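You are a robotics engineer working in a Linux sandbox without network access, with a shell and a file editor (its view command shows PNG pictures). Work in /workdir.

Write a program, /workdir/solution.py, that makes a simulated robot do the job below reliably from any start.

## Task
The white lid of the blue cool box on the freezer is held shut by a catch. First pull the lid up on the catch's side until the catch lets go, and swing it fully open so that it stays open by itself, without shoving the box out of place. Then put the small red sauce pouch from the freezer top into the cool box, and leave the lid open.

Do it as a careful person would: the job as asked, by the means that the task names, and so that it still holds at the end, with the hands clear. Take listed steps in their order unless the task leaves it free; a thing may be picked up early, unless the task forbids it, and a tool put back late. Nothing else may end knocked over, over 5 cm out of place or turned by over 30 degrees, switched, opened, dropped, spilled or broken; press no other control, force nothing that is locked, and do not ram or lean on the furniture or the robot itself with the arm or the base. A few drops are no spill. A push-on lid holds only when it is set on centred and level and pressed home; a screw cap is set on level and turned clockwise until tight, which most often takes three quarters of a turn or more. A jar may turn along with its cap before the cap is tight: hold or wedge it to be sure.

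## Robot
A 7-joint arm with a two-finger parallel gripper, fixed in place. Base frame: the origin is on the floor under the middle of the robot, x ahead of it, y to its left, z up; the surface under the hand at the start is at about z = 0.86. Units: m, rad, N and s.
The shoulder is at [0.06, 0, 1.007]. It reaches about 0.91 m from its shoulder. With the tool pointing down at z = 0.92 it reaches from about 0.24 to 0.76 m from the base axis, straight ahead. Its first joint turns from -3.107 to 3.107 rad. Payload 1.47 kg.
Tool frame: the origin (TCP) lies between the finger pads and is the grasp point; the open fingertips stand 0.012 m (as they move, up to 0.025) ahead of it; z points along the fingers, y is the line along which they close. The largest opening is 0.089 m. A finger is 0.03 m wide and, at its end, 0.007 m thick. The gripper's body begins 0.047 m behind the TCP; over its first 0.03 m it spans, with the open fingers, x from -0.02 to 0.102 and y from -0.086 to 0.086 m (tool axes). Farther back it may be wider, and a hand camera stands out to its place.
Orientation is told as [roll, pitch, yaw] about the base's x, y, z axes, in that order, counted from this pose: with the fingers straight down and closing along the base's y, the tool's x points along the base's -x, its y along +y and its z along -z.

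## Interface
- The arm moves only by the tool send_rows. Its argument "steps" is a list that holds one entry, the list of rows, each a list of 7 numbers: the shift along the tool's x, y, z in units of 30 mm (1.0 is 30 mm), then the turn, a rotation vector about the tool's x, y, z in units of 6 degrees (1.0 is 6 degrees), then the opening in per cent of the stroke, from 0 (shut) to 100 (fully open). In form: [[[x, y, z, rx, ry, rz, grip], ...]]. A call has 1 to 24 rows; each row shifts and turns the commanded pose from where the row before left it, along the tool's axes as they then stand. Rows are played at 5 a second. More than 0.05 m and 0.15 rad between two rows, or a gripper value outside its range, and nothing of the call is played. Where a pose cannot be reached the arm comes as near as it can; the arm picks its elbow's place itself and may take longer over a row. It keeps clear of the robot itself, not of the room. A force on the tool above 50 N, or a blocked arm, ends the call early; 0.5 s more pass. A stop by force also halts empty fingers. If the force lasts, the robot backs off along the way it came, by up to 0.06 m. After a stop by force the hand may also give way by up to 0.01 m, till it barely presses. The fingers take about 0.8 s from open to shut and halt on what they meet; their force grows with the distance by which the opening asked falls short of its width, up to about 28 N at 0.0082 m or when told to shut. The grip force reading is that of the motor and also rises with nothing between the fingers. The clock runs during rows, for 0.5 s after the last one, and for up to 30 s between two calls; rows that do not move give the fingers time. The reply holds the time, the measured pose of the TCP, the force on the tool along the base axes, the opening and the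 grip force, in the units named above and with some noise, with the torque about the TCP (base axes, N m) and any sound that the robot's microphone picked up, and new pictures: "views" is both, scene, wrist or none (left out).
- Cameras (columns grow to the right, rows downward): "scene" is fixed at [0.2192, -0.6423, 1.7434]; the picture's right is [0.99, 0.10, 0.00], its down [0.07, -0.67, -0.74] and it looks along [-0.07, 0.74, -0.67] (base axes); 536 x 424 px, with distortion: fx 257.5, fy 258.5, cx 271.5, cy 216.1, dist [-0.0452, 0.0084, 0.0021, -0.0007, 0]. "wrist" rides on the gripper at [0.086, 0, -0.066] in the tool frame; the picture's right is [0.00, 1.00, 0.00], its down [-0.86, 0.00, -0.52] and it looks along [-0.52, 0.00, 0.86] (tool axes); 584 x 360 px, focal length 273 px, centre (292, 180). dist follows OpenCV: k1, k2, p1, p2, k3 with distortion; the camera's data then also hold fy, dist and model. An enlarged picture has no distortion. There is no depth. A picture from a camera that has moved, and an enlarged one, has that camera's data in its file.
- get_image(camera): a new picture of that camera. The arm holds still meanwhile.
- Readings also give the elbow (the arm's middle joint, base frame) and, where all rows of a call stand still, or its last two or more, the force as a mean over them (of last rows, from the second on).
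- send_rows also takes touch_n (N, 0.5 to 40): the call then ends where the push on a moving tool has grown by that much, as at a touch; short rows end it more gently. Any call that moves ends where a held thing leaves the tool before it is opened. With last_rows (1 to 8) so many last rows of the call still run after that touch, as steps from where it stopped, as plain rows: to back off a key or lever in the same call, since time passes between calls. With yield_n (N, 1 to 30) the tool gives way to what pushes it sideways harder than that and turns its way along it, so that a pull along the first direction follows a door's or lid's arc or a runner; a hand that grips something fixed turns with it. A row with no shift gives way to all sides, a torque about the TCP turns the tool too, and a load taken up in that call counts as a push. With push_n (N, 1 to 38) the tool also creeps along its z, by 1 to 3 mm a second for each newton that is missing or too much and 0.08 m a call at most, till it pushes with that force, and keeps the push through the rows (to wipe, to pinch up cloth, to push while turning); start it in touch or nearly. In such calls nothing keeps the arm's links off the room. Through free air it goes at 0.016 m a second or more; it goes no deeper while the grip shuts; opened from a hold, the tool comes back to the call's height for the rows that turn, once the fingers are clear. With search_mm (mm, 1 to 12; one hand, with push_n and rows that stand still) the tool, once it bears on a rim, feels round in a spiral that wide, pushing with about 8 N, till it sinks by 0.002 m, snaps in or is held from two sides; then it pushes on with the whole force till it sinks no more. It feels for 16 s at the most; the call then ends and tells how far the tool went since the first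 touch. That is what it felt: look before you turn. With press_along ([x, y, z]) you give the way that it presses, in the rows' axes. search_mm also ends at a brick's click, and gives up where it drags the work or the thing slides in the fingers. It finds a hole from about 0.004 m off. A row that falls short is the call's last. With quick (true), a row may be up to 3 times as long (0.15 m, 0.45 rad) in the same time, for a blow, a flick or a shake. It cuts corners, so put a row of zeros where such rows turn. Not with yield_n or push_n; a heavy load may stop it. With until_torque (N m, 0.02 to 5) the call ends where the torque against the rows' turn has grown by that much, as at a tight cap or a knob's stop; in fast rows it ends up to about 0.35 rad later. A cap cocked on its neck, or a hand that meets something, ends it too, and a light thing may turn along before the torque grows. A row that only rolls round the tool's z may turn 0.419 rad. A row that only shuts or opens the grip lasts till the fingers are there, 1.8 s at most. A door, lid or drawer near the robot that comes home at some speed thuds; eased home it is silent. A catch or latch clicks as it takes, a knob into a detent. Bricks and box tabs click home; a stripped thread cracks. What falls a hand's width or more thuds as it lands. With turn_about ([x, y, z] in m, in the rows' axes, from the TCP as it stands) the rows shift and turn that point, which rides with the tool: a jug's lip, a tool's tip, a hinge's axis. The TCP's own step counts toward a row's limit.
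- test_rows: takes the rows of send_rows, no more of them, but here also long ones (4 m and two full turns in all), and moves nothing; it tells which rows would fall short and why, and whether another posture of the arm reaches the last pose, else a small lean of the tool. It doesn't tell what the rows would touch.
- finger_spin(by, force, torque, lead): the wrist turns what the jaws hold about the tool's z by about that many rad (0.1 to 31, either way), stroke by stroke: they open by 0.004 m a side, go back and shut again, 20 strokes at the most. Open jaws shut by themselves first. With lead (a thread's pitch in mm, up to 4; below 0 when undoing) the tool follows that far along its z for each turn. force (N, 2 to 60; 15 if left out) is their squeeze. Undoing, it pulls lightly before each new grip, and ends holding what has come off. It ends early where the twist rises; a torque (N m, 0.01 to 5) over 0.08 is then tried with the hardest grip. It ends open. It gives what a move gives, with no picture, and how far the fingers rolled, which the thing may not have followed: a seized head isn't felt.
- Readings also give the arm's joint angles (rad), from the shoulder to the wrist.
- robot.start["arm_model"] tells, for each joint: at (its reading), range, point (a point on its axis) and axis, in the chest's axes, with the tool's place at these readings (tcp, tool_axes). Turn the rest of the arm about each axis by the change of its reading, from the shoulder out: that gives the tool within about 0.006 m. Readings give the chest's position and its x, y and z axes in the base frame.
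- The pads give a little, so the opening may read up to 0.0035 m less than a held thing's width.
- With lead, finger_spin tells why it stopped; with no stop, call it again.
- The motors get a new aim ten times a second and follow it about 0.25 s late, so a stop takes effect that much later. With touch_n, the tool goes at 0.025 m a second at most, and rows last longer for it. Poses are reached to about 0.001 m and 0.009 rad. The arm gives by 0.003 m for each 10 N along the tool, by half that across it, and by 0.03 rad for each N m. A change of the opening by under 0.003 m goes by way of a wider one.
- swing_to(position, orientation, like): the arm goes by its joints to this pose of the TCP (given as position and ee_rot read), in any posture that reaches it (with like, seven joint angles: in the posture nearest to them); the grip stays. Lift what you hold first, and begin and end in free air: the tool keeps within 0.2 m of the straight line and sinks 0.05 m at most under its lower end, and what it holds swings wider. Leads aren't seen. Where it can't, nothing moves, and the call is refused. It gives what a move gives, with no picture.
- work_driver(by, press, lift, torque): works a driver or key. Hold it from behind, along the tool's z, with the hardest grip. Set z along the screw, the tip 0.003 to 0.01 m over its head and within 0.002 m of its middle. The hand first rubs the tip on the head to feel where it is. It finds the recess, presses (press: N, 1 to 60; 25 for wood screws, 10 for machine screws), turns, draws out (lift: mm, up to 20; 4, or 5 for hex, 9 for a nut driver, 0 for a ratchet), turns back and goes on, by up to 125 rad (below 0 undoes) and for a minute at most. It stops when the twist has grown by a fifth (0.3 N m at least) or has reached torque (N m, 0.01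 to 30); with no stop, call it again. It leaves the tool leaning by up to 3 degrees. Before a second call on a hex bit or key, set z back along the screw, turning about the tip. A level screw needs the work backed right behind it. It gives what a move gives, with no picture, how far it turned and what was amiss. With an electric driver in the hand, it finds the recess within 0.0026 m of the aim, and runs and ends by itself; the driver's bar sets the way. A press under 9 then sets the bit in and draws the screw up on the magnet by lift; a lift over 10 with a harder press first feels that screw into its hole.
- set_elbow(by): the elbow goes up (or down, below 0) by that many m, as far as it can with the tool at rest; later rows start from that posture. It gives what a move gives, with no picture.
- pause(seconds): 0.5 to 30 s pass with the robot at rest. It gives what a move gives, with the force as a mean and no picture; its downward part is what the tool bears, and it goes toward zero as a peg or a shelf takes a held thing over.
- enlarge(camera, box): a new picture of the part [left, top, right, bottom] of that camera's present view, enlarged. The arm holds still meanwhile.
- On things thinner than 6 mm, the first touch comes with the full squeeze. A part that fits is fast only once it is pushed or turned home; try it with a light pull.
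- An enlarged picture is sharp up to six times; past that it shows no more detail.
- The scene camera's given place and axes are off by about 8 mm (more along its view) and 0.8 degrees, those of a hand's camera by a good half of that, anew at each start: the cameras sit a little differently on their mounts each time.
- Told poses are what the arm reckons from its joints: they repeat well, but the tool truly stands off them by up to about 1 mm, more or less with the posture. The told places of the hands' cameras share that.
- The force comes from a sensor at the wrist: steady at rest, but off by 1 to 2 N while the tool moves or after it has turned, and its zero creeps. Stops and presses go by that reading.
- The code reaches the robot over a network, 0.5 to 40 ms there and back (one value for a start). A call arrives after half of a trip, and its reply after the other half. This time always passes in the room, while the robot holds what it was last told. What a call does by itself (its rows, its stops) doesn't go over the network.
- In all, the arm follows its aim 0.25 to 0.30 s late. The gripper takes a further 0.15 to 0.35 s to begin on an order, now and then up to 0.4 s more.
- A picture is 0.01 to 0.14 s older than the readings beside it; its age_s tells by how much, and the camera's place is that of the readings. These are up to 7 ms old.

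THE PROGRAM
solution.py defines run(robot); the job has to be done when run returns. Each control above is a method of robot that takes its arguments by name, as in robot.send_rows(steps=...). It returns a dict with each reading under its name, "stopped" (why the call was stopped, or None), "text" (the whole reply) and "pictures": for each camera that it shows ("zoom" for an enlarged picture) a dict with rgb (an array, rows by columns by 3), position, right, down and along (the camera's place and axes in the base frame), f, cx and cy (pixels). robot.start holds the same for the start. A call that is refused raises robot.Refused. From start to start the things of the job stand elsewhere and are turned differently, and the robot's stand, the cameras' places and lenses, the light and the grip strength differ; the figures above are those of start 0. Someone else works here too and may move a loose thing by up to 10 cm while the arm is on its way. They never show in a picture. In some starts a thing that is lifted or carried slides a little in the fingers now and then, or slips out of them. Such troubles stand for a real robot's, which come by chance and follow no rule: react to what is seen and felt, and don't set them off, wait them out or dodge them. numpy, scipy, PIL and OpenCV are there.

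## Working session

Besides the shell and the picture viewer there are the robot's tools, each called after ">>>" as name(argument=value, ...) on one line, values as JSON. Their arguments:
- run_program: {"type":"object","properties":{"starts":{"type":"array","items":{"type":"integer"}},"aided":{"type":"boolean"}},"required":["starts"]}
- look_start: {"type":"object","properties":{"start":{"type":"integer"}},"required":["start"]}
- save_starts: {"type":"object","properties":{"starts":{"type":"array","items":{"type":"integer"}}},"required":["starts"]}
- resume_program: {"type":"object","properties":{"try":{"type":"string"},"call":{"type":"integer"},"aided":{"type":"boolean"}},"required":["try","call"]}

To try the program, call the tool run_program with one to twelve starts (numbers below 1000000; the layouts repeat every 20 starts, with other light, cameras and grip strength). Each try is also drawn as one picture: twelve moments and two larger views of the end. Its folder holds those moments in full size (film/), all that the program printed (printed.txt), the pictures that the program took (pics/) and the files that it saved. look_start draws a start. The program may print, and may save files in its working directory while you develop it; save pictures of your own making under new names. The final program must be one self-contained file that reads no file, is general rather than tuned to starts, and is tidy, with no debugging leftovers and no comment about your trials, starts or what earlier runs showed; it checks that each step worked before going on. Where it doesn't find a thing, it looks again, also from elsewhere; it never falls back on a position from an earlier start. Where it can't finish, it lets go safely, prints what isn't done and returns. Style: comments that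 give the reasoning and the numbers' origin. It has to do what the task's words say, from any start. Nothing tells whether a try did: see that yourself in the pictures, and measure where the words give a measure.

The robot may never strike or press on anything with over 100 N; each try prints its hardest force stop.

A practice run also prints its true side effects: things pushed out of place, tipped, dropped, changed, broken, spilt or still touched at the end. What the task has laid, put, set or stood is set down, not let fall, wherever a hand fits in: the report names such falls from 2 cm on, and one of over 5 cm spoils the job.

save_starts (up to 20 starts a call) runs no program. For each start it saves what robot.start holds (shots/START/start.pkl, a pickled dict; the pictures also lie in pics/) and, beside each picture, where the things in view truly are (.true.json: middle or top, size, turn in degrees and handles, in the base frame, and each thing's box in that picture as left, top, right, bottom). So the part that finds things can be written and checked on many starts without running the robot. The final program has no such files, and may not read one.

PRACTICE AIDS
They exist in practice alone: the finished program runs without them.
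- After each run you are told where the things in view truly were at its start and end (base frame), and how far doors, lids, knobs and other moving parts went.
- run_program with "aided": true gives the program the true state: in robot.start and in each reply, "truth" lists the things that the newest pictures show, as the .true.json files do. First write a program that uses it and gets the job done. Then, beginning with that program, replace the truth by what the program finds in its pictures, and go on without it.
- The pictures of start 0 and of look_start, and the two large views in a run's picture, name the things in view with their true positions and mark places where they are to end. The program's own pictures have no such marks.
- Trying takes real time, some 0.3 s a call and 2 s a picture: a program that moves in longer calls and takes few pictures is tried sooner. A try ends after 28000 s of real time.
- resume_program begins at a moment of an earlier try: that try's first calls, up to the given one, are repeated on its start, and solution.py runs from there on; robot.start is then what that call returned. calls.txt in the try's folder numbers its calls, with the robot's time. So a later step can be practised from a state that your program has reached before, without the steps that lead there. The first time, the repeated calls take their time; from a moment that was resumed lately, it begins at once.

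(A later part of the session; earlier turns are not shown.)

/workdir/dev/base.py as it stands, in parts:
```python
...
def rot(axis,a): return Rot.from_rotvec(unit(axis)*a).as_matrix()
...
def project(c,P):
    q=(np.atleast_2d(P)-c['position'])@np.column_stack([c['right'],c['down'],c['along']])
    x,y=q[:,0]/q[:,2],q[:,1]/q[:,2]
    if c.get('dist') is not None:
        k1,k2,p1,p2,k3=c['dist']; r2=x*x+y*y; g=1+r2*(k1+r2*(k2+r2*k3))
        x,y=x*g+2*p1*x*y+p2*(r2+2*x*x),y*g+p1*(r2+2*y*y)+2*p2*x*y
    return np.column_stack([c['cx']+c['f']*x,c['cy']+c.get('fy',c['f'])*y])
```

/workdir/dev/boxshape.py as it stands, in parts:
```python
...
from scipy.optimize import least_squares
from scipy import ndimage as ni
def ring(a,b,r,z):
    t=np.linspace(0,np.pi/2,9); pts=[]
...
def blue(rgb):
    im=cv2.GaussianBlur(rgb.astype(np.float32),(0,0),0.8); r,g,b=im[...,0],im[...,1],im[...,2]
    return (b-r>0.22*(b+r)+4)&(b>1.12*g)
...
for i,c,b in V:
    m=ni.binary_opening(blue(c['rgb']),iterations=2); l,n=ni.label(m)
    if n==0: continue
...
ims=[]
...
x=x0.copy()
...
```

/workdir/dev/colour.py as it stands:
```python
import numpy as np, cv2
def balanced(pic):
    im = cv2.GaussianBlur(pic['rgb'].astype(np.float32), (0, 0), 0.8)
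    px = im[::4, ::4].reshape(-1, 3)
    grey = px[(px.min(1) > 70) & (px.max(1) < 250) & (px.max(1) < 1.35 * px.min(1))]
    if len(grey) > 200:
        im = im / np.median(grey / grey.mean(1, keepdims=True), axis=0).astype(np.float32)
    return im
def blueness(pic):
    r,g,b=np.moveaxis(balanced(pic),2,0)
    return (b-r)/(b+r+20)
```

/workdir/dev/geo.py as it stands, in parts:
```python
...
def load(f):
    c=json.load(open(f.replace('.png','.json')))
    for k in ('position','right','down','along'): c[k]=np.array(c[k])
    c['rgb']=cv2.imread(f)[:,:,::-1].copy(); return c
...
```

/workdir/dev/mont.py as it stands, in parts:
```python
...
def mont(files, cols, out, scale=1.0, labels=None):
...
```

View /workdir/dev/m.png

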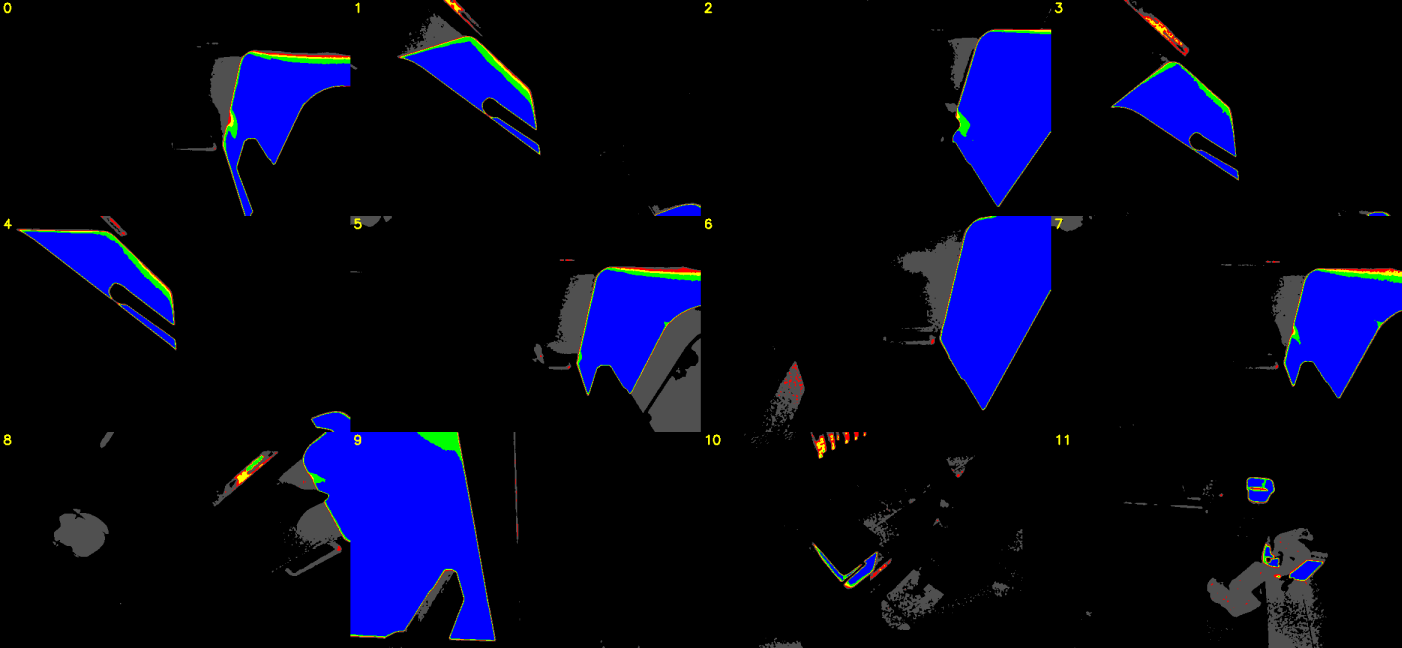

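```bash
cd /workdir; python3 - <<'E'
s=open('dev/boxshape.py').read()
s=s.replace("blue(c['rgb'])","blueness(c)>0.11").replace("from scipy import ndimage as ni","from scipy import ndimage as ni\nfrom colour import *")
open('dev/boxshape.py','w').write(s)
E
python3 dev/boxshape.py | cut -c1-100 | awk 'NR==1{print} NR>1{printf "%s:%s ",$1,$3}'; echo
cat >> dev/colour.py <<'E'
def redmask(pic):
    r,g,b=np.moveaxis(balanced(pic),2,0)
    return (r>1.45*g+6)&(r>1.35*b+6)&(g-b<0.3*(r-b)+2)
E
cat > dev/pshape.py <<'E'
import sys; sys.path.insert(0,'dev')
from base import *; from mont import mont; from colour import *; from geo import load
from scipy import ndimage as ni
from scipy.optimize import least_squares
import json
V=[(12,c,t) for p,R,c,t in pickle.load(open('runs/006_start12/pouch.pkl','rb'))]
for i in (0,3,8,9,10,11,12,13,14,15,16,19):
    t=[x for x in json.load(open(f'shots/{i}/pics/000_wrist.true.json'))['things'] if 'chilli' in x['name']][0]
    V.append((i,load(f'shots/{i}/pics/000_wrist.png'),t))
V.append((0,load('runs/003_start0/pics/001_wrist.png'),V[9][2]))
D=np.column_stack([np.cos(np.arange(24)*np.pi/12),np.sin(np.arange(24)*np.pi/12)])
O=[]
for i,c,t in V:
    m=redmask(c); u,v=project(c,t['centre'])[0]; rad=0.085*c['f']/np.linalg.norm(c['position']-t['centre'])
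    l,n=ni.label(ni.binary_dilation(m,iterations=3)); vv,uu=np.nonzero(m); near=np.hypot(uu-u,vv-v)<rad
    k=np.argmax(np.bincount(l[vv,uu][near])); sel=near&(l[vv,uu]==k)
    pts=np.column_stack([uu,vv])[sel]+.5; O.append((i,c,t,(pts@D.T).max(0),pts))
Z=[0.002,0.025,0.06,0.117]
def model(x):
    P=[]
    for k,z in enumerate(Z):
        a1,a2,y1,y2,f,b=x[6*k:6*k+6]
        P+=[(-a1,y1,z),(a2,y2,z),(0,f,z),(0,b,z),(-a1*.55,.25*y1+.75*f,z),(a2*.55,.25*y2+.75*f,z),(-a1*.55,.25*y1+.75*b,z),(a2*.55,.25*y2+.75*b,z)]
    return np.array(P)
x0=np.r_[.03,.03,.004,.004,-.012,.012, .031,.031,.004,.004,-.017,.016, .034,.034,.004,.004,-.012,.012, .041,.041,.004,.004,-.003,0,np.zeros(120)]
def res(x,show=False):
    out=[];ims=[]
    for i,c,t,h,pts in O:
        e=x[24+6*i:30+6*i]; A=np.column_stack([c['right'],c['down'],c['along']]); A2=A@Rot.from_rotvec(e[3:]).as_matrix()
        c2=dict(c,position=c['position']+A@e[:3],right=A2[:,0],down=A2[:,1],along=A2[:,2])
        uv=project(c2,model(x)@rot([0,0,1],np.radians(t['yaw'])).T+[*t['centre'][:2],0.86])
        out.append((uv@D.T).max(0)-h)
        if show:
            o=c['rgb'][:,:,::-1].copy(); o[pts[:,1].astype(int),pts[:,0].astype(int),0]=200
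            cv2.polylines(o,[cv2.convexHull((uv-.5).round().astype(np.int32))],True,(0,255,0)); u,v=uv.mean(0).astype(int)
            ims.append(cv2.copyMakeBorder(o,80,80,80,80,0)[v:v+160,u:u+160]); print('%.1f'%np.abs(out[-1]).mean(),end=' ')
    if show: mont(ims,8,'dev/m2.png',1.2)
    return np.r_[np.concatenate(out),(x[24:].reshape(-1,6)/[.003,.003,.003,.005,.005,.005]).ravel(),(x-x0)[:24]/0.003]
s=least_squares(res,x0,loss='soft_l1',x_scale=0.003,max_nfev=25)
print(s.x[:24].reshape(4,6)); res(s.x,True)
E
python3 dev/pshape.py
```

```text
[ 0.1756  0.1212  0.0304  0.1851  0.1282  0.0385  0.1857  0.1281  0.0355  1.1142 -0.0081]
0:0.34 2:0.54 3:0.28 4:0.39 5:0.30 6:0.36 7:0.42 8:0.36 9:0.47 10:0.23 11:0.24 12:0.34 13:0.25 14:0.25 16:0.30 17:0.46 18:0.38 19:0.49 0:0.44 0:0.42 0:0.31 0:0.22 12:0.29 
[[ 0.0279  0.0297  0.0004  0.0003 -0.0143  0.0166]
 [ 0.0307  0.0343  0.0073  0.0018 -0.0182  0.0157]
 [ 0.0353  0.034  -0.0035  0.004  -0.012   0.0141]
 [ 0.0323  0.039   0.0032  0.0055 -0.0025  0.    ]]
3.5 1.6 1.0 2.2 4.3 1.2 1.3 1.0 2.0 1.1 2.0 1.5 0.9 1.3 1.0 7.6 2.0 0.8 1.4 1.8 1.3 1.6 
```

View /workdir/dev/m2.png

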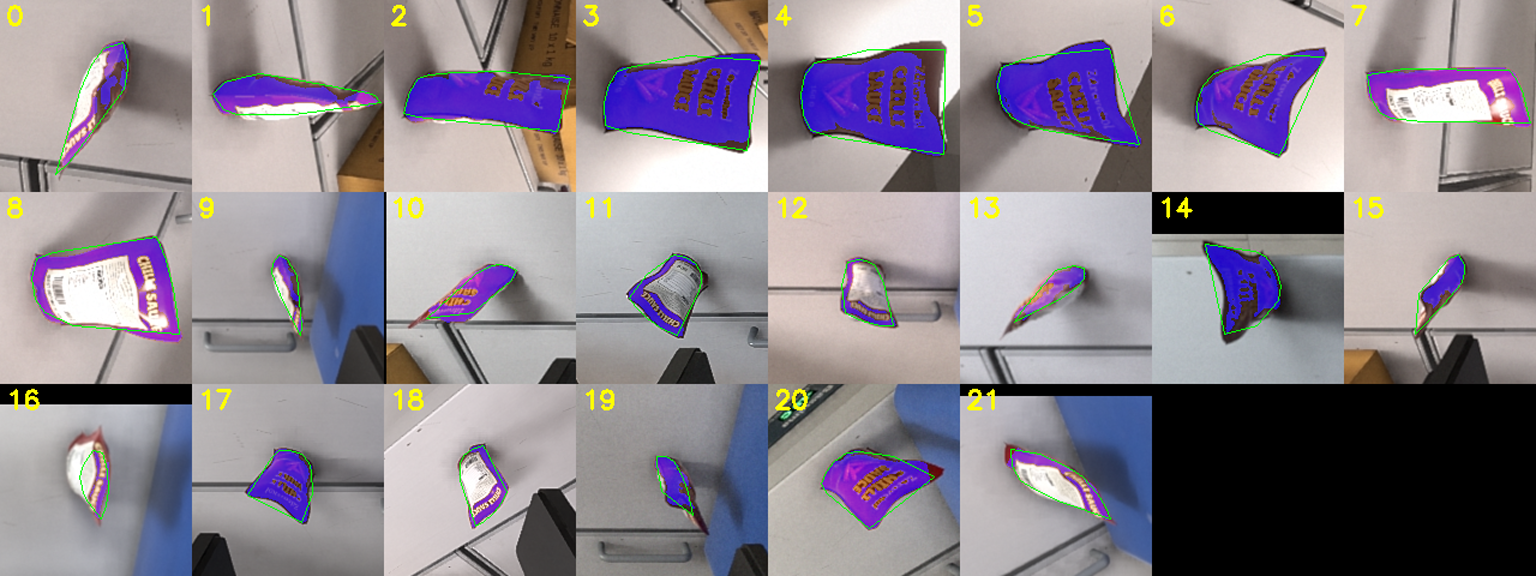

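```bash
cd /workdir; cat > dev/t2.py <<'E'
import sys; sys.path.insert(0,'dev')
from base import *; from mont import mont; from colour import *; from geo import load
import json
V=[(12,c,t) for p,R,c,t in pickle.load(open('runs/006_start12/pouch.pkl','rb'))]
for i in (0,3,8,9,10,11,12,13,14,15,16,19):
    t=[x for x in json.load(open(f'shots/{i}/pics/000_wrist.true.json'))['things'] if 'chilli' in x['name']][0]
    V.append((i,load(f'shots/{i}/pics/000_wrist.png'),t))
ims=[]
for i,c,t in V:
    r,g,b=np.moveaxis(balanced(c),2,0)
    red=(r-g-1.0*np.maximum(g-b,0)-0.5*np.maximum(b-g,0))/(r+g+20)
    o=(c['rgb'][:,:,::-1]*0.5).astype(np.uint8)
    for th,col in ((0.04,(160,160,160)),(0.06,(0,0,255)),(0.09,(0,255,255)),(0.12,(0,255,0)),(0.18,(255,0,0))): o[red>th]=col
    u,v=project(c,t['centre'])[0].astype(int); ims.append(cv2.copyMakeBorder(o,90,90,90,90,0)[v:v+180,u:u+180])
mont(ims,7,'dev/m2.png',1.1)
E
python3 dev/t2.py
```

```text
(no output)
```

View /workdir/dev/m2.png

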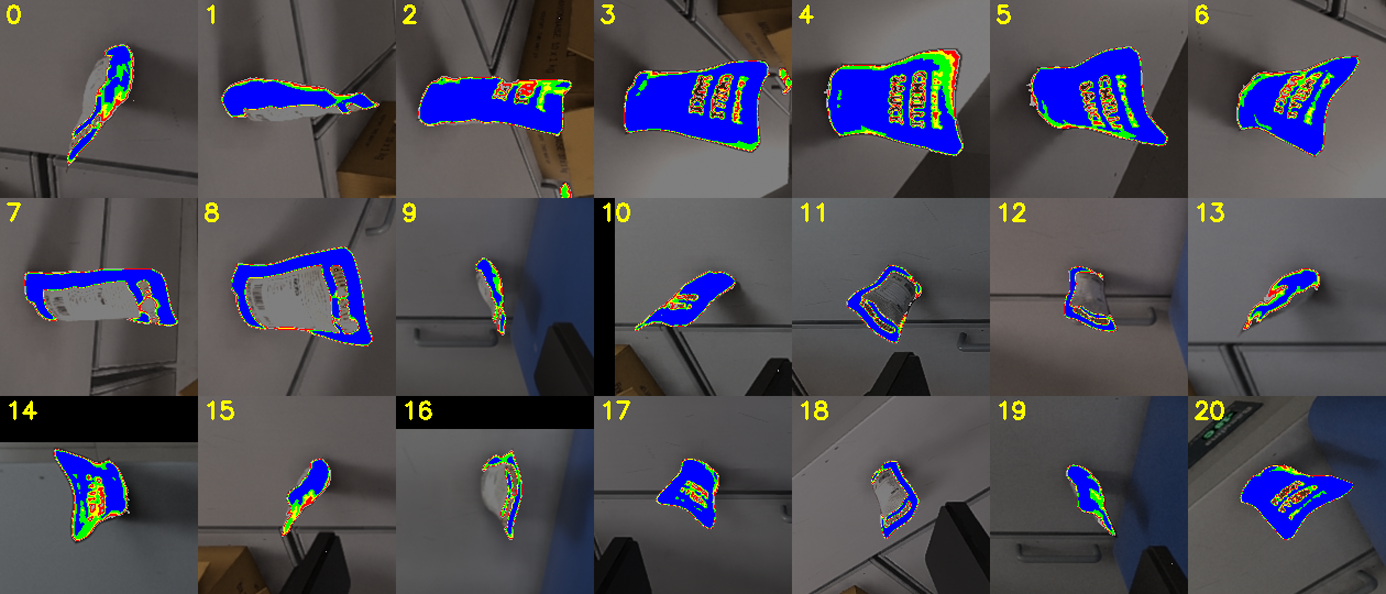

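```bash
cd /workdir; cat >> dev/colour.py <<'E'
from scipy import ndimage as ni
def redmask(pic):
    r,g,b=np.moveaxis(balanced(pic),2,0)
    red=(r-g-np.maximum(g-b,0)-0.5*np.maximum(b-g,0))/(r+g+20)
    return ni.binary_propagation(red>0.16,mask=red>0.065)
E
sed -i 's/rad=0.085/rad=0.11/; s/Z=\[0.002,0.025,0.06,0.117\]/Z=[0.002,0.025,0.105,0.118]/; s/ .034,.034,.004,.004,-.012,.012,/ .041,.041,.004,.004,-.005,.003,/' dev/pshape.py; python3 dev/pshape.py
```

```text
[[ 0.0323  0.034  -0.0005  0.0012 -0.0189  0.0196]
 [ 0.0305  0.031   0.0046  0.004  -0.0209  0.016 ]
 [ 0.0418  0.0423  0.0024  0.005  -0.005   0.003 ]
 [ 0.0343  0.0394  0.0028  0.0048 -0.0032 -0.    ]]
2.7 0.7 0.8 1.0 1.0 0.8 0.9 0.8 1.4 0.9 1.2 0.5 0.8 0.7 0.7 0.5 1.0 0.4 0.4 0.4 0.6 0.8 
```

```bash
mkdir -p /workdir/src; cd /workdir/src; cat > a_head.py <<'E'
"""Open the cool box by the tab of its lid, then stand the red sauce pouch inside it.

The box and the pouch are located by fitting their shapes to the blue and the red in the
pictures. Every move is first played on a model of the arm and checked for room. The last
millimetres to the lid's tab and to the box's floor are found by touch.
"""
from itertools import product

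import cv2
import numpy as np
from scipy import ndimage
from scipy.optimize import least_squares
from scipy.spatial.transform import Rotation

TOP_Z = 0.86                # the freezer top, from the robot's description
UP = np.array([0.0, 0.0, 1.0])
TOOL_DOWN = np.diag([-1.0, 1.0, -1.0])      # the tool's axes where ee_rot reads zero

# The cool box, measured by triangulation, in its own frame: origin on the freezer top under
# its middle, x along the hinge, y from the catch toward the hinge, z up.
BOX_FOOT = (0.176, 0.121, 0.030)    # half length, half depth and corner radius at the foot
BOX_BAND = (0.1855, 0.128, 0.037)   # the same at the white band under the rim
BAND_Z, RIM_Z, LID_Z = 0.254, 0.290, 0.363      # band's lower edge, rim, top of the shut lid
BLUE_RIM = (0.170, 0.113, 0.025)    # the blue strip on the rim, which the shut lid hides
CAVITY = (0.158, 0.102)             # half sizes inside, taken halfway down the tapered liner
FLOOR_Z = 0.035                     # the floor inside
HINGE = np.array([0.0, 0.130, 0.291])
LID_OPEN = np.radians(105)          # where the lid rests against its stop

# The pouch's outline, fitted to pictures from all round: height, half width, half thickness.
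POUCH_RINGS = ((0.002, 0.033, 0.018), (0.025, 0.031, 0.018),
               (0.105, 0.042, 0.004), (0.118, 0.037, 0.002))

# The hand, in the tool frame, from the robot's description.
STROKE = 0.089
TIP = 0.025                         # the shut fingertips stand this far ahead of the TCP
CAMERA_AT = np.array([0.086, 0.0, -0.066])
CAMERA_AXES = np.array([[0.0, 1.0, 0.0], [-0.855, 0.0, -0.518], [-0.518, 0.0, 0.855]]).T


class Stuck(Exception):
    """A step cannot be finished; the text says why."""


# ---------------------------------------------------------------- geometry

def unit(v):
    v = np.asarray(v, float)
    return v / np.linalg.norm(v)


def turn(axis, angle):
    return Rotation.from_rotvec(unit(axis) * angle).as_matrix()


def rotvec(R):
    return Rotation.from_matrix(R).as_rotvec()


def frame(z, x):
    """Axes with z as given and x as near as can be to the one given."""
    z = unit(z)
    x = unit(np.asarray(x, float) - z * np.dot(z, x))
    return np.column_stack([x, np.cross(z, x), z])


def ring(shape, z):
    """Points round a level rectangle with rounded corners, about 1 cm apart."""
    a, b, r = shape
    arcs = []
    for k, (sx, sy) in enumerate(((1, 1), (-1, 1), (-1, -1), (1, -1))):
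        t = (k + np.linspace(0, 1, 7)) * np.pi / 2
        arcs.append(np.column_stack([sx * (a - r) + r * np.cos(t), sy * (b - r) + r * np.sin(t)]))
    sides = [np.linspace(arcs[k][-1], arcs[(k + 1) % 4][0], 24) for k in range(4)]
    xy = np.vstack(arcs + sides)
    return np.column_stack([xy, np.full(len(xy), z)])


def block_points(low, high, step=0.022):
    """A grid of points that fills a block."""
    axes = [np.linspace(a, b, int(np.ceil((b - a) / step)) + 1) for a, b in zip(low, high)]
    return np.array(list(product(*axes)))


def block_distance(points, low, high):
    """Signed distance from each point to a block."""
    d = np.maximum(np.subtract(low, points), np.subtract(points, high))
    return np.linalg.norm(np.maximum(d, 0), axis=-1) + np.minimum(d.max(-1), 0)


class Place:
    """Where a thing is: its origin and its axes in the base frame."""

    def __init__(self, origin, axes):
        self.origin, self.axes = np.asarray(origin, float), axes

    def to_base(self, points):
        return np.asarray(points, float) @ self.axes.T + self.origin

    def to_own(self, points):
        return (np.asarray(points, float) - self.origin) @ self.axes


class Box(Place):
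    def __init__(self, x, y, yaw):
        super().__init__([x, y, TOP_Z], turn(UP, yaw))
        self.numbers = np.array([x, y, yaw])

    def contains(self, point):
        x, y, z = self.to_own(point)
        return abs(x) < BOX_BAND[0] and abs(y) < BOX_BAND[1] and z < RIM_Z


class Pouch(Place):
    """Own frame: origin in the middle of its foot, x across its width, z toward its seal."""

    # Each ring is a lens: pointed at the side seams, thickest in the middle.
    POINTS = np.array([(a * u, b * v, z) for z, a, b in POUCH_RINGS
                       for u, v in ((1, 0), (0.55, 0.75), (0, 1), (-0.55, 0.75),
                                    (-1, 0), (-0.55, -0.75), (0, -1), (0.55, -0.75))])
    MIDDLE = np.array([0.0, 0.0, 0.06])

    def __init__(self, x, y, yaw, lying, ground=TOP_Z):
        """x and y are those of its middle. Lying on a face, its wedge tips it by 9 degrees."""
        axes = turn(UP, yaw) @ turn([1, 0, 0], np.radians(99) if lying else 0.0)
        depth = ((self.POINTS - self.MIDDLE) @ axes[2]).min()
        self.middle = np.array([x, y, ground - depth + (0.0 if lying else 0.002)])
        super().__init__(self.middle - axes @ self.MIDDLE, axes)
        self.numbers, self.lying, self.ground = np.array([x, y, yaw]), lying, ground
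E
cat > b_sight.py <<'E'


# ---------------------------------------------------------------- pictures

class Picture:
    """A picture with its camera, and its blue and red parts."""

    def __init__(self, data):
        self.position = np.asarray(data["position"], float)
        self.axes = np.column_stack([data["right"], data["down"], data["along"]])
        self.f = float(data["f"])
        self.centre = np.array([data["cx"], data["cy"]], float)
        rgb = np.ascontiguousarray(data["rgb"])
        if data.get("dist") is not None:
            lens = np.array([[self.f, 0, data["cx"]], [0, data.get("fy", self.f), data["cy"]],
                             [0, 0, 1]])
            plain = lens.copy()
            plain[1, 1] = self.f
            rgb = cv2.undistort(rgb, lens, np.asarray(data["dist"], float), None, plain)
        self.size = np.array(rgb.shape[1::-1])

        # Freezer, walls and lid are grey or white, so their median colour is the cast.
        image = cv2.GaussianBlur(rgb.astype(np.float32), (0, 0), 0.8)
        sample = image[::4, ::4].reshape(-1, 3)
        low, high = sample.min(1), sample.max(1)
        grey = sample[(low > 70) & (high < 250) & (high < 1.35 * low)]
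        if len(grey) > 200:
            image /= np.median(grey / grey.mean(1, keepdims=True), axis=0)
        r, g, b = np.moveaxis(image, 2, 0)

        # A patch needs a strongly coloured core and reaches as far as the weaker limit, which
        # lies just over what box and pouch reflect onto the freezer (0.08 and 0.04).
        blueness = (b - r) / (b + r + 20)
        self.blue = ndimage.binary_propagation(
            ndimage.binary_opening(blueness > 0.22), mask=blueness > 0.11)
        # Any leaning to yellow or violet counts against red: that leaves out card and wood.
        redness = (r - g - np.maximum(g - b, 0) - 0.5 * np.maximum(b - g, 0)) / (r + g + 20)
        self.red = ndimage.binary_propagation(redness > 0.16, mask=redness > 0.065)

        # An outline that borders on the black fingers or on the frame is not the thing's own.
        black = ndimage.binary_opening((image.max(2) < 62) & ~self.blue & ~self.red, iterations=3)
        self.hidden = ndimage.binary_dilation(black, iterations=5, border_value=1)

    def project(self, points):
        """Pixel places and depths of points in the base frame."""
        q = (points - self.position) @ self.axes
        return self.centre + self.f * q[..., :2] / np.maximum(q[..., 2:], 1e-3), q[..., 2]

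    def ray(self, pixel):
        return unit(self.axes @ np.append((pixel - self.centre) / self.f, 1.0))

    def read(self, mask, points):
        """The mask's value where each point appears, and whether the point is in view."""
        pixels, depth = self.project(points)
        seen = (depth > 0.02) & (pixels >= 0).all(-1) & (pixels < self.size).all(-1)
        index = np.clip(pixels, 0, self.size - 1).astype(int)
        return mask[index[..., 1], index[..., 0]] & seen, seen


def pixels_of(mask):
    rows, columns = np.nonzero(mask)
    return np.column_stack([columns, rows]) + 0.5


# ---------------------------------------------------------------- finding the box

BLUE_BODY = np.vstack(np.linspace(ring(BOX_FOOT, 0.0), ring(BOX_BAND, BAND_Z), 6))
WHITE_TOP = np.vstack([ring(BOX_BAND, BAND_Z), ring(BOX_BAND, RIM_Z)])


def wall_patches():
    """The four blue walls cut into patches: their middles, and normals as long as their areas."""
    middles, normals = [], []
    for height, side in product((np.arange(5) + 0.5) / 5, (1, -1)):
        a, b, _ = np.array(BOX_FOOT) + height * np.subtract(BOX_BAND, BOX_FOOT)
        for u in (np.arange(7) - 3) / 3.6:
            middles.append([u * a, side * b, height * BAND_Z])
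            normals.append([0, side * 2 * a / 7 * BAND_Z / 5, 0])
        for u in (np.arange(5) - 2) / 2.6:
            middles.append([side * a, u * b, height * BAND_Z])
            normals.append([side * 2 * b / 5 * BAND_Z / 5, 0, 0])
    return np.array(middles), np.array(normals)


WALL_MIDDLES, WALL_NORMALS = wall_patches()


def blue_agreement(picture, places, yaw):
    """For boxes at these places: the wall area in pixels that is blue, and that which is not."""
    axes = turn(UP, yaw)
    origins = np.column_stack([places, np.full(len(places), TOP_Z)])
    points = origins[:, None] + WALL_MIDDLES @ axes.T
    blue, seen = picture.read(picture.blue, points)
    covered, _ = picture.read(picture.hidden, points)
    to_camera = picture.position - points
    depth = np.maximum(-to_camera @ picture.axes[:, 2], 0.05)
    facing = np.maximum((to_camera * (WALL_NORMALS @ axes.T)).sum(-1), 0)
    area = seen * facing * picture.f ** 2 / depth ** 3
    return (area * blue).sum(1), (area * ~(blue | covered)).sum(1)


def search_box(pictures, middle, spread, step, yaws):
    """The box on a grid of places and turns whose walls best cover the blue of all pictures."""
    offsets = np.arange(-spread, spread + step / 2, step)
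    places = np.array(list(product(offsets, offsets))) + middle
    best, best_score = None, -np.inf
    for yaw in yaws:
        score = np.zeros(len(places))
        for picture in pictures:
            hit, miss = blue_agreement(picture, places, yaw)
            # A miss counts half, as the arm may be in the way. Scaled by each picture's own
            # blue, a far view has nearly as much say as a near one.
            score += (hit - 0.5 * miss) / (picture.blue.sum() + 3000)
        if score.max() > best_score:
            best, best_score = Box(*places[score.argmax()], yaw), score.max()
    return best


def outline_distance(picture, points, pixels):
    """Signed distance in pixels from the outline of a convex body given by dense points."""
    corners, depth = picture.project(points)
    corners = corners[depth > 0.02]
    if len(corners) < 3:
        return np.full(len(pixels), 1e3)
    hull = corners[cv2.convexHull(corners.astype(np.float32), returnPoints=False)[:, 0]]
    edges = np.roll(hull, -1, axis=0) - hull
    normals = edges[:, ::-1] * [1, -1] / (np.linalg.norm(edges, axis=1, keepdims=True) + 1e-9)
    return (pixels @ normals.T - (normals * hull).sum(1)).max(1)


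def fit_box(pictures, box):
    """Slide the box until its blue body, less what its white top hides, matches the blue edges.

    Returns the box and the smallest share of any picture's edge that lies within 4 pixels.
    """
    edges = []
    for picture in pictures:
        edge = picture.blue & ~ndimage.binary_erosion(picture.blue) & ~picture.hidden
        pixels = pixels_of(edge)
        edges.append(pixels[::len(pixels) // 250 + 1])

    def misses(numbers):
        guess = Box(*numbers)
        return [np.maximum(outline_distance(picture, guess.to_base(BLUE_BODY), pixels),
                           -outline_distance(picture, guess.to_base(WHITE_TOP), pixels))
                for picture, pixels in zip(pictures, edges)]

    def residuals(numbers):
        # The weak pull toward the first guess holds whatever the edges in view leave free.
        return np.concatenate(misses(numbers) + [(numbers - box.numbers) / [0.02, 0.02, 0.1]])

    numbers = box.numbers
    for scale in (6.0, 2.0):
        numbers = least_squares(residuals, numbers, loss="cauchy", f_scale=scale,
                                x_scale=[0.01, 0.01, 0.05], max_nfev=25).x
    shares = [np.mean(np.abs(miss) < 4) if len(miss) > 30 else 0.0 for miss in misses(numbers)]
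    return Box(*numbers), min(shares)


def box_is_there(picture, box):
    """A good part of the walls is in view (a fiftieth of the picture), and it is mostly blue."""
    hit, miss = blue_agreement(picture, box.numbers[None, :2], box.numbers[2])
    return hit[0] > 4000 and hit[0] > 3 * miss[0]


def rim_shows(picture, box):
    """Whether the blue strip is seen along the hinge side of the rim, so that the lid is up."""
    strip = np.linspace([-0.13, BLUE_RIM[1], RIM_Z], [0.13, BLUE_RIM[1], RIM_Z], 20)
    blue, seen = picture.read(ndimage.binary_dilation(picture.blue, iterations=7),
                              box.to_base(strip))
    return seen.sum() >= 6 and blue.sum() > 0.6 * seen.sum()


# ---------------------------------------------------------------- finding the pouch

COMPASS = np.array([(np.cos(a), np.sin(a)) for a in np.arange(24) * np.pi / 12])


class Sighting:
    """A red patch in a picture, kept as how far it reaches in each of 24 directions.

    That describes its convex hull, which the pouch's white label and yellow print don't change.
    """

    def __init__(self, picture, pixels, ground):
        self.picture, self.area = picture, len(pixels)
        extents = pixels @ COMPASS.T
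        self.extent = extents.max(0)
        outermost = pixels[extents.argmax(0)].astype(int)
        self.own = ~picture.hidden[outermost[:, 1], outermost[:, 0]]
        # A first place for it: on its ray, between a standing and a lying pouch's middle.
        self.ray = picture.ray((pixels.min(0) + pixels.max(0)) / 2)
        self.range = (ground + 0.045 - picture.position[2]) / min(self.ray[2], -1e-3)
        self.point = picture.position + self.range * self.ray
        self.span = (self.extent[:12] + self.extent[12:]).max() * self.range / picture.f

    def misses(self, pouch):
        """By how many millimetres the pouch's outline misses the patch in each direction."""
        pixels, depth = self.picture.project(pouch.to_base(Pouch.POINTS))
        miss = ((pixels @ COMPASS.T).max(0) - self.extent) * depth.mean() / self.picture.f * 1000
        # Where the patch is cut off, the pouch may reach farther, but not less far.
        return np.where(self.own, miss, np.minimum(miss, 0))


def sightings(picture, ground=TOP_Z):
    """The red patches that could be the pouch by their size and place, the largest first."""
    labels, count = ndimage.label(ndimage.binary_dilation(picture.red, iterations=4))
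    found = [Sighting(picture, pixels_of((labels == k) & picture.red), ground)
             for k in range(1, count + 1)]
    # The pouch spans 0.08 to 0.15 m, less when partly hidden; 0.9 m is the arm's reach.
    found = [s for s in found if s.area >= 12 and s.range > 0 and 0.03 < s.span < 0.26
             and np.hypot(*s.point[:2]) < 0.9]
    return sorted(found, key=lambda s: -s.area * s.range ** 2)


def fit_pouch(seen, ground=TOP_Z):
    """The pouch, standing or lying, that best matches the sightings, and its mean miss in mm."""
    fits = []
    for lying, yaws in ((False, np.arange(4) * np.pi / 4), (True, np.arange(6) * np.pi / 3)):
        def residuals(numbers):
            pouch = Pouch(*numbers, lying, ground)
            return np.concatenate([s.misses(pouch) for s in seen])

        for yaw in yaws:
            fit = least_squares(residuals, [*seen[-1].point[:2], yaw], loss="soft_l1",
                                f_scale=2.0, x_scale=[0.01, 0.01, 0.2], max_nfev=25)
            fits.append((fit.cost, np.abs(fit.fun).mean(), Pouch(*fit.x, lying, ground)))
    _, miss, pouch = min(fits, key=lambda fit: fit[0])
    return pouch, miss
E
cd /workdir; cat > dev/t3.py <<'E'
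import sys,pickle,json,time; sys.path.insert(0,'dev')
exec(open('src/a_head.py').read()+open('src/b_sight.py').read())
np.set_printoptions(precision=3,suppress=True,linewidth=160)
for i in range(20):
    s=pickle.load(open(f'shots/{i}/start.pkl','rb')); T={x['name']:x for x in json.load(open(f'shots/{i}/pics/000_scene.true.json'))['things']}
    t0=time.time(); P=[Picture(s['pictures'][k]) for k in ('scene','wrist')]
    b=search_box(P,np.array([0.35,0]),0.75,0.03,np.radians(np.arange(0,180,12)))
    b=search_box(P,b.numbers[:2],0.04,0.01,b.numbers[2]+np.radians(np.arange(-12,13,3)))
    tb=T['cool box']; er=lambda b:np.array([*(b.numbers[:2]-tb['centre'][:2])*1000,(np.degrees(b.numbers[2])-tb['yaw']+90)%180-90]).round(1)
    b2,sh=fit_box(P[1:],b); tp=T['small chilli sauce pouch']
    line=f'{i} box {er(b)} {er(b2)} {sh:.2f} {box_is_there(P[1],b2)} t={time.time()-t0:.1f} |'
    for p in P:
        S=sightings(p); line+=' '+str([(int(np.linalg.norm(x.point[:2]-tp['centre'][:2])*1000),x.area) for x in S])
    if S:
        po,m=fit_pouch(S[:1]); line+=f" {po.lying} {np.array([*(po.numbers[:2]-tp['centre'][:2])*1000,(np.degrees(po.numbers[2])-tp['yaw']+90)%180-90]).round(1)} {m:.1f}"
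    print(line)
E
python3 dev/t3.py
```

```text
0 box [12.  2. -6.] [ 7.3 -2.8  1.1] 0.75 True t=1.7 | [(6, 199)] [(10, 681)] False [-9.4 -6.1 -3.2] 2.5
1 box [570. 917.  78.] [ 77.5 117.4  72.3] 0.42 False t=1.7 | [] []
2 box [-10. -23.   0.] [-7.8 -0.9 -1. ] 0.73 True t=1.6 | [(23, 108)] []
3 box [-48.  52.  87.] [-46.1  47.3  85.5] 0.65 True t=1.6 | [(8, 165)] [(35, 1902)] False [ 8.4 -6.5 -1.6] 1.7
4 box [  0.  67. -87.] [  5.4  85.4 -89.6] 0.55 False t=1.6 | [(10, 159)] []
5 box [-38.  12.   3.] [-2.4 -1.7  0.5] 0.92 True t=1.6 | [(14, 305)] [(10, 1525)] False [-3.3 -6.  -8. ] 1.0
6 box [15. -7.  3.] [-0.3 -0.9 -1. ] 0.75 True t=1.6 | [(13, 336)] []
7 box [ -5. -17.   0.] [-0.9  6.   0.1] 0.70 True t=1.6 | [(6, 250)] []
8 box [2. 2. 0.] [-2.7  0.1  1. ] 0.75 False t=1.6 | [(31, 157)] [(33, 1210)] False [ 5.7 -3.   1.3] 1.0
9 box [12. 12. -6.] [ 4.2  1.9 -1.1] 0.97 True t=1.6 | [(20, 149)] [(16, 764)] False [ 2.1 -2.6 -0.1] 2.1
10 box [-8.  2. -3.] [4.7 2.  0.1] 1.00 True t=1.6 | [(4, 109)] [(17, 1146)] False [-3.9 -0.8  6.4] 2.8
11 box [-8. -8. -3.] [ 1.1 -5.9  0.4] 1.00 True t=1.7 | [(33, 245)] [(17, 2998)] False [-1.8 -8.8  4.2] 1.7
12 box [-48.   2.   3.] [  9.  -12.2   0.1] 0.71 True t=1.6 | [(31, 225)] [(14, 1135)] False [-4.1 10.   1.1] 1.6
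13 box [ 2. 22. -3.] [ 0.2 12.2 -0.1] 1.00 True t=1.6 | [] [(11, 800)] False [-3.8  7.3  2.4] 1.7
14 box [-18.  12.   3.] [-5.9  0.5 -0.4] 1.00 True t=1.6 | [(22, 182)] [(13, 2057)] False [-7.4  1.6  2.4] 1.5
15 box [-23.   5.  78.] [-37.1  22.6  82.2] 0.00 False t=1.6 | [(19, 309)] [(25, 896)] False [ 1.2  0.5 -0.1] 0.9
16 box [-8. 12. -9.] [ 9.   4.3 -0.1] 0.94 True t=1.7 | [(22, 120)] [(21, 1106)] False [ 2.8 -1.2  1.2] 1.5
17 box [ 0. -3.  3.] [-1.9  8.9 -0.2] 0.71 True t=1.7 | [(8, 164)] [(51, 724)] False [ 7.1 15.3 40. ] 2.3
18 box [2. 2. 3.] [-4.3  3.4  0.2] 0.90 True t=1.6 | [(21, 175)] [(37, 1758)] False [ 2.8 -8.  -3.4] 2.6
19 box [ 46. -44.  18.] [1.9 1.8 0.1] 0.90 True t=1.6 | [] [(31, 3505)] False [2.  0.7 2.1] 1.7
```

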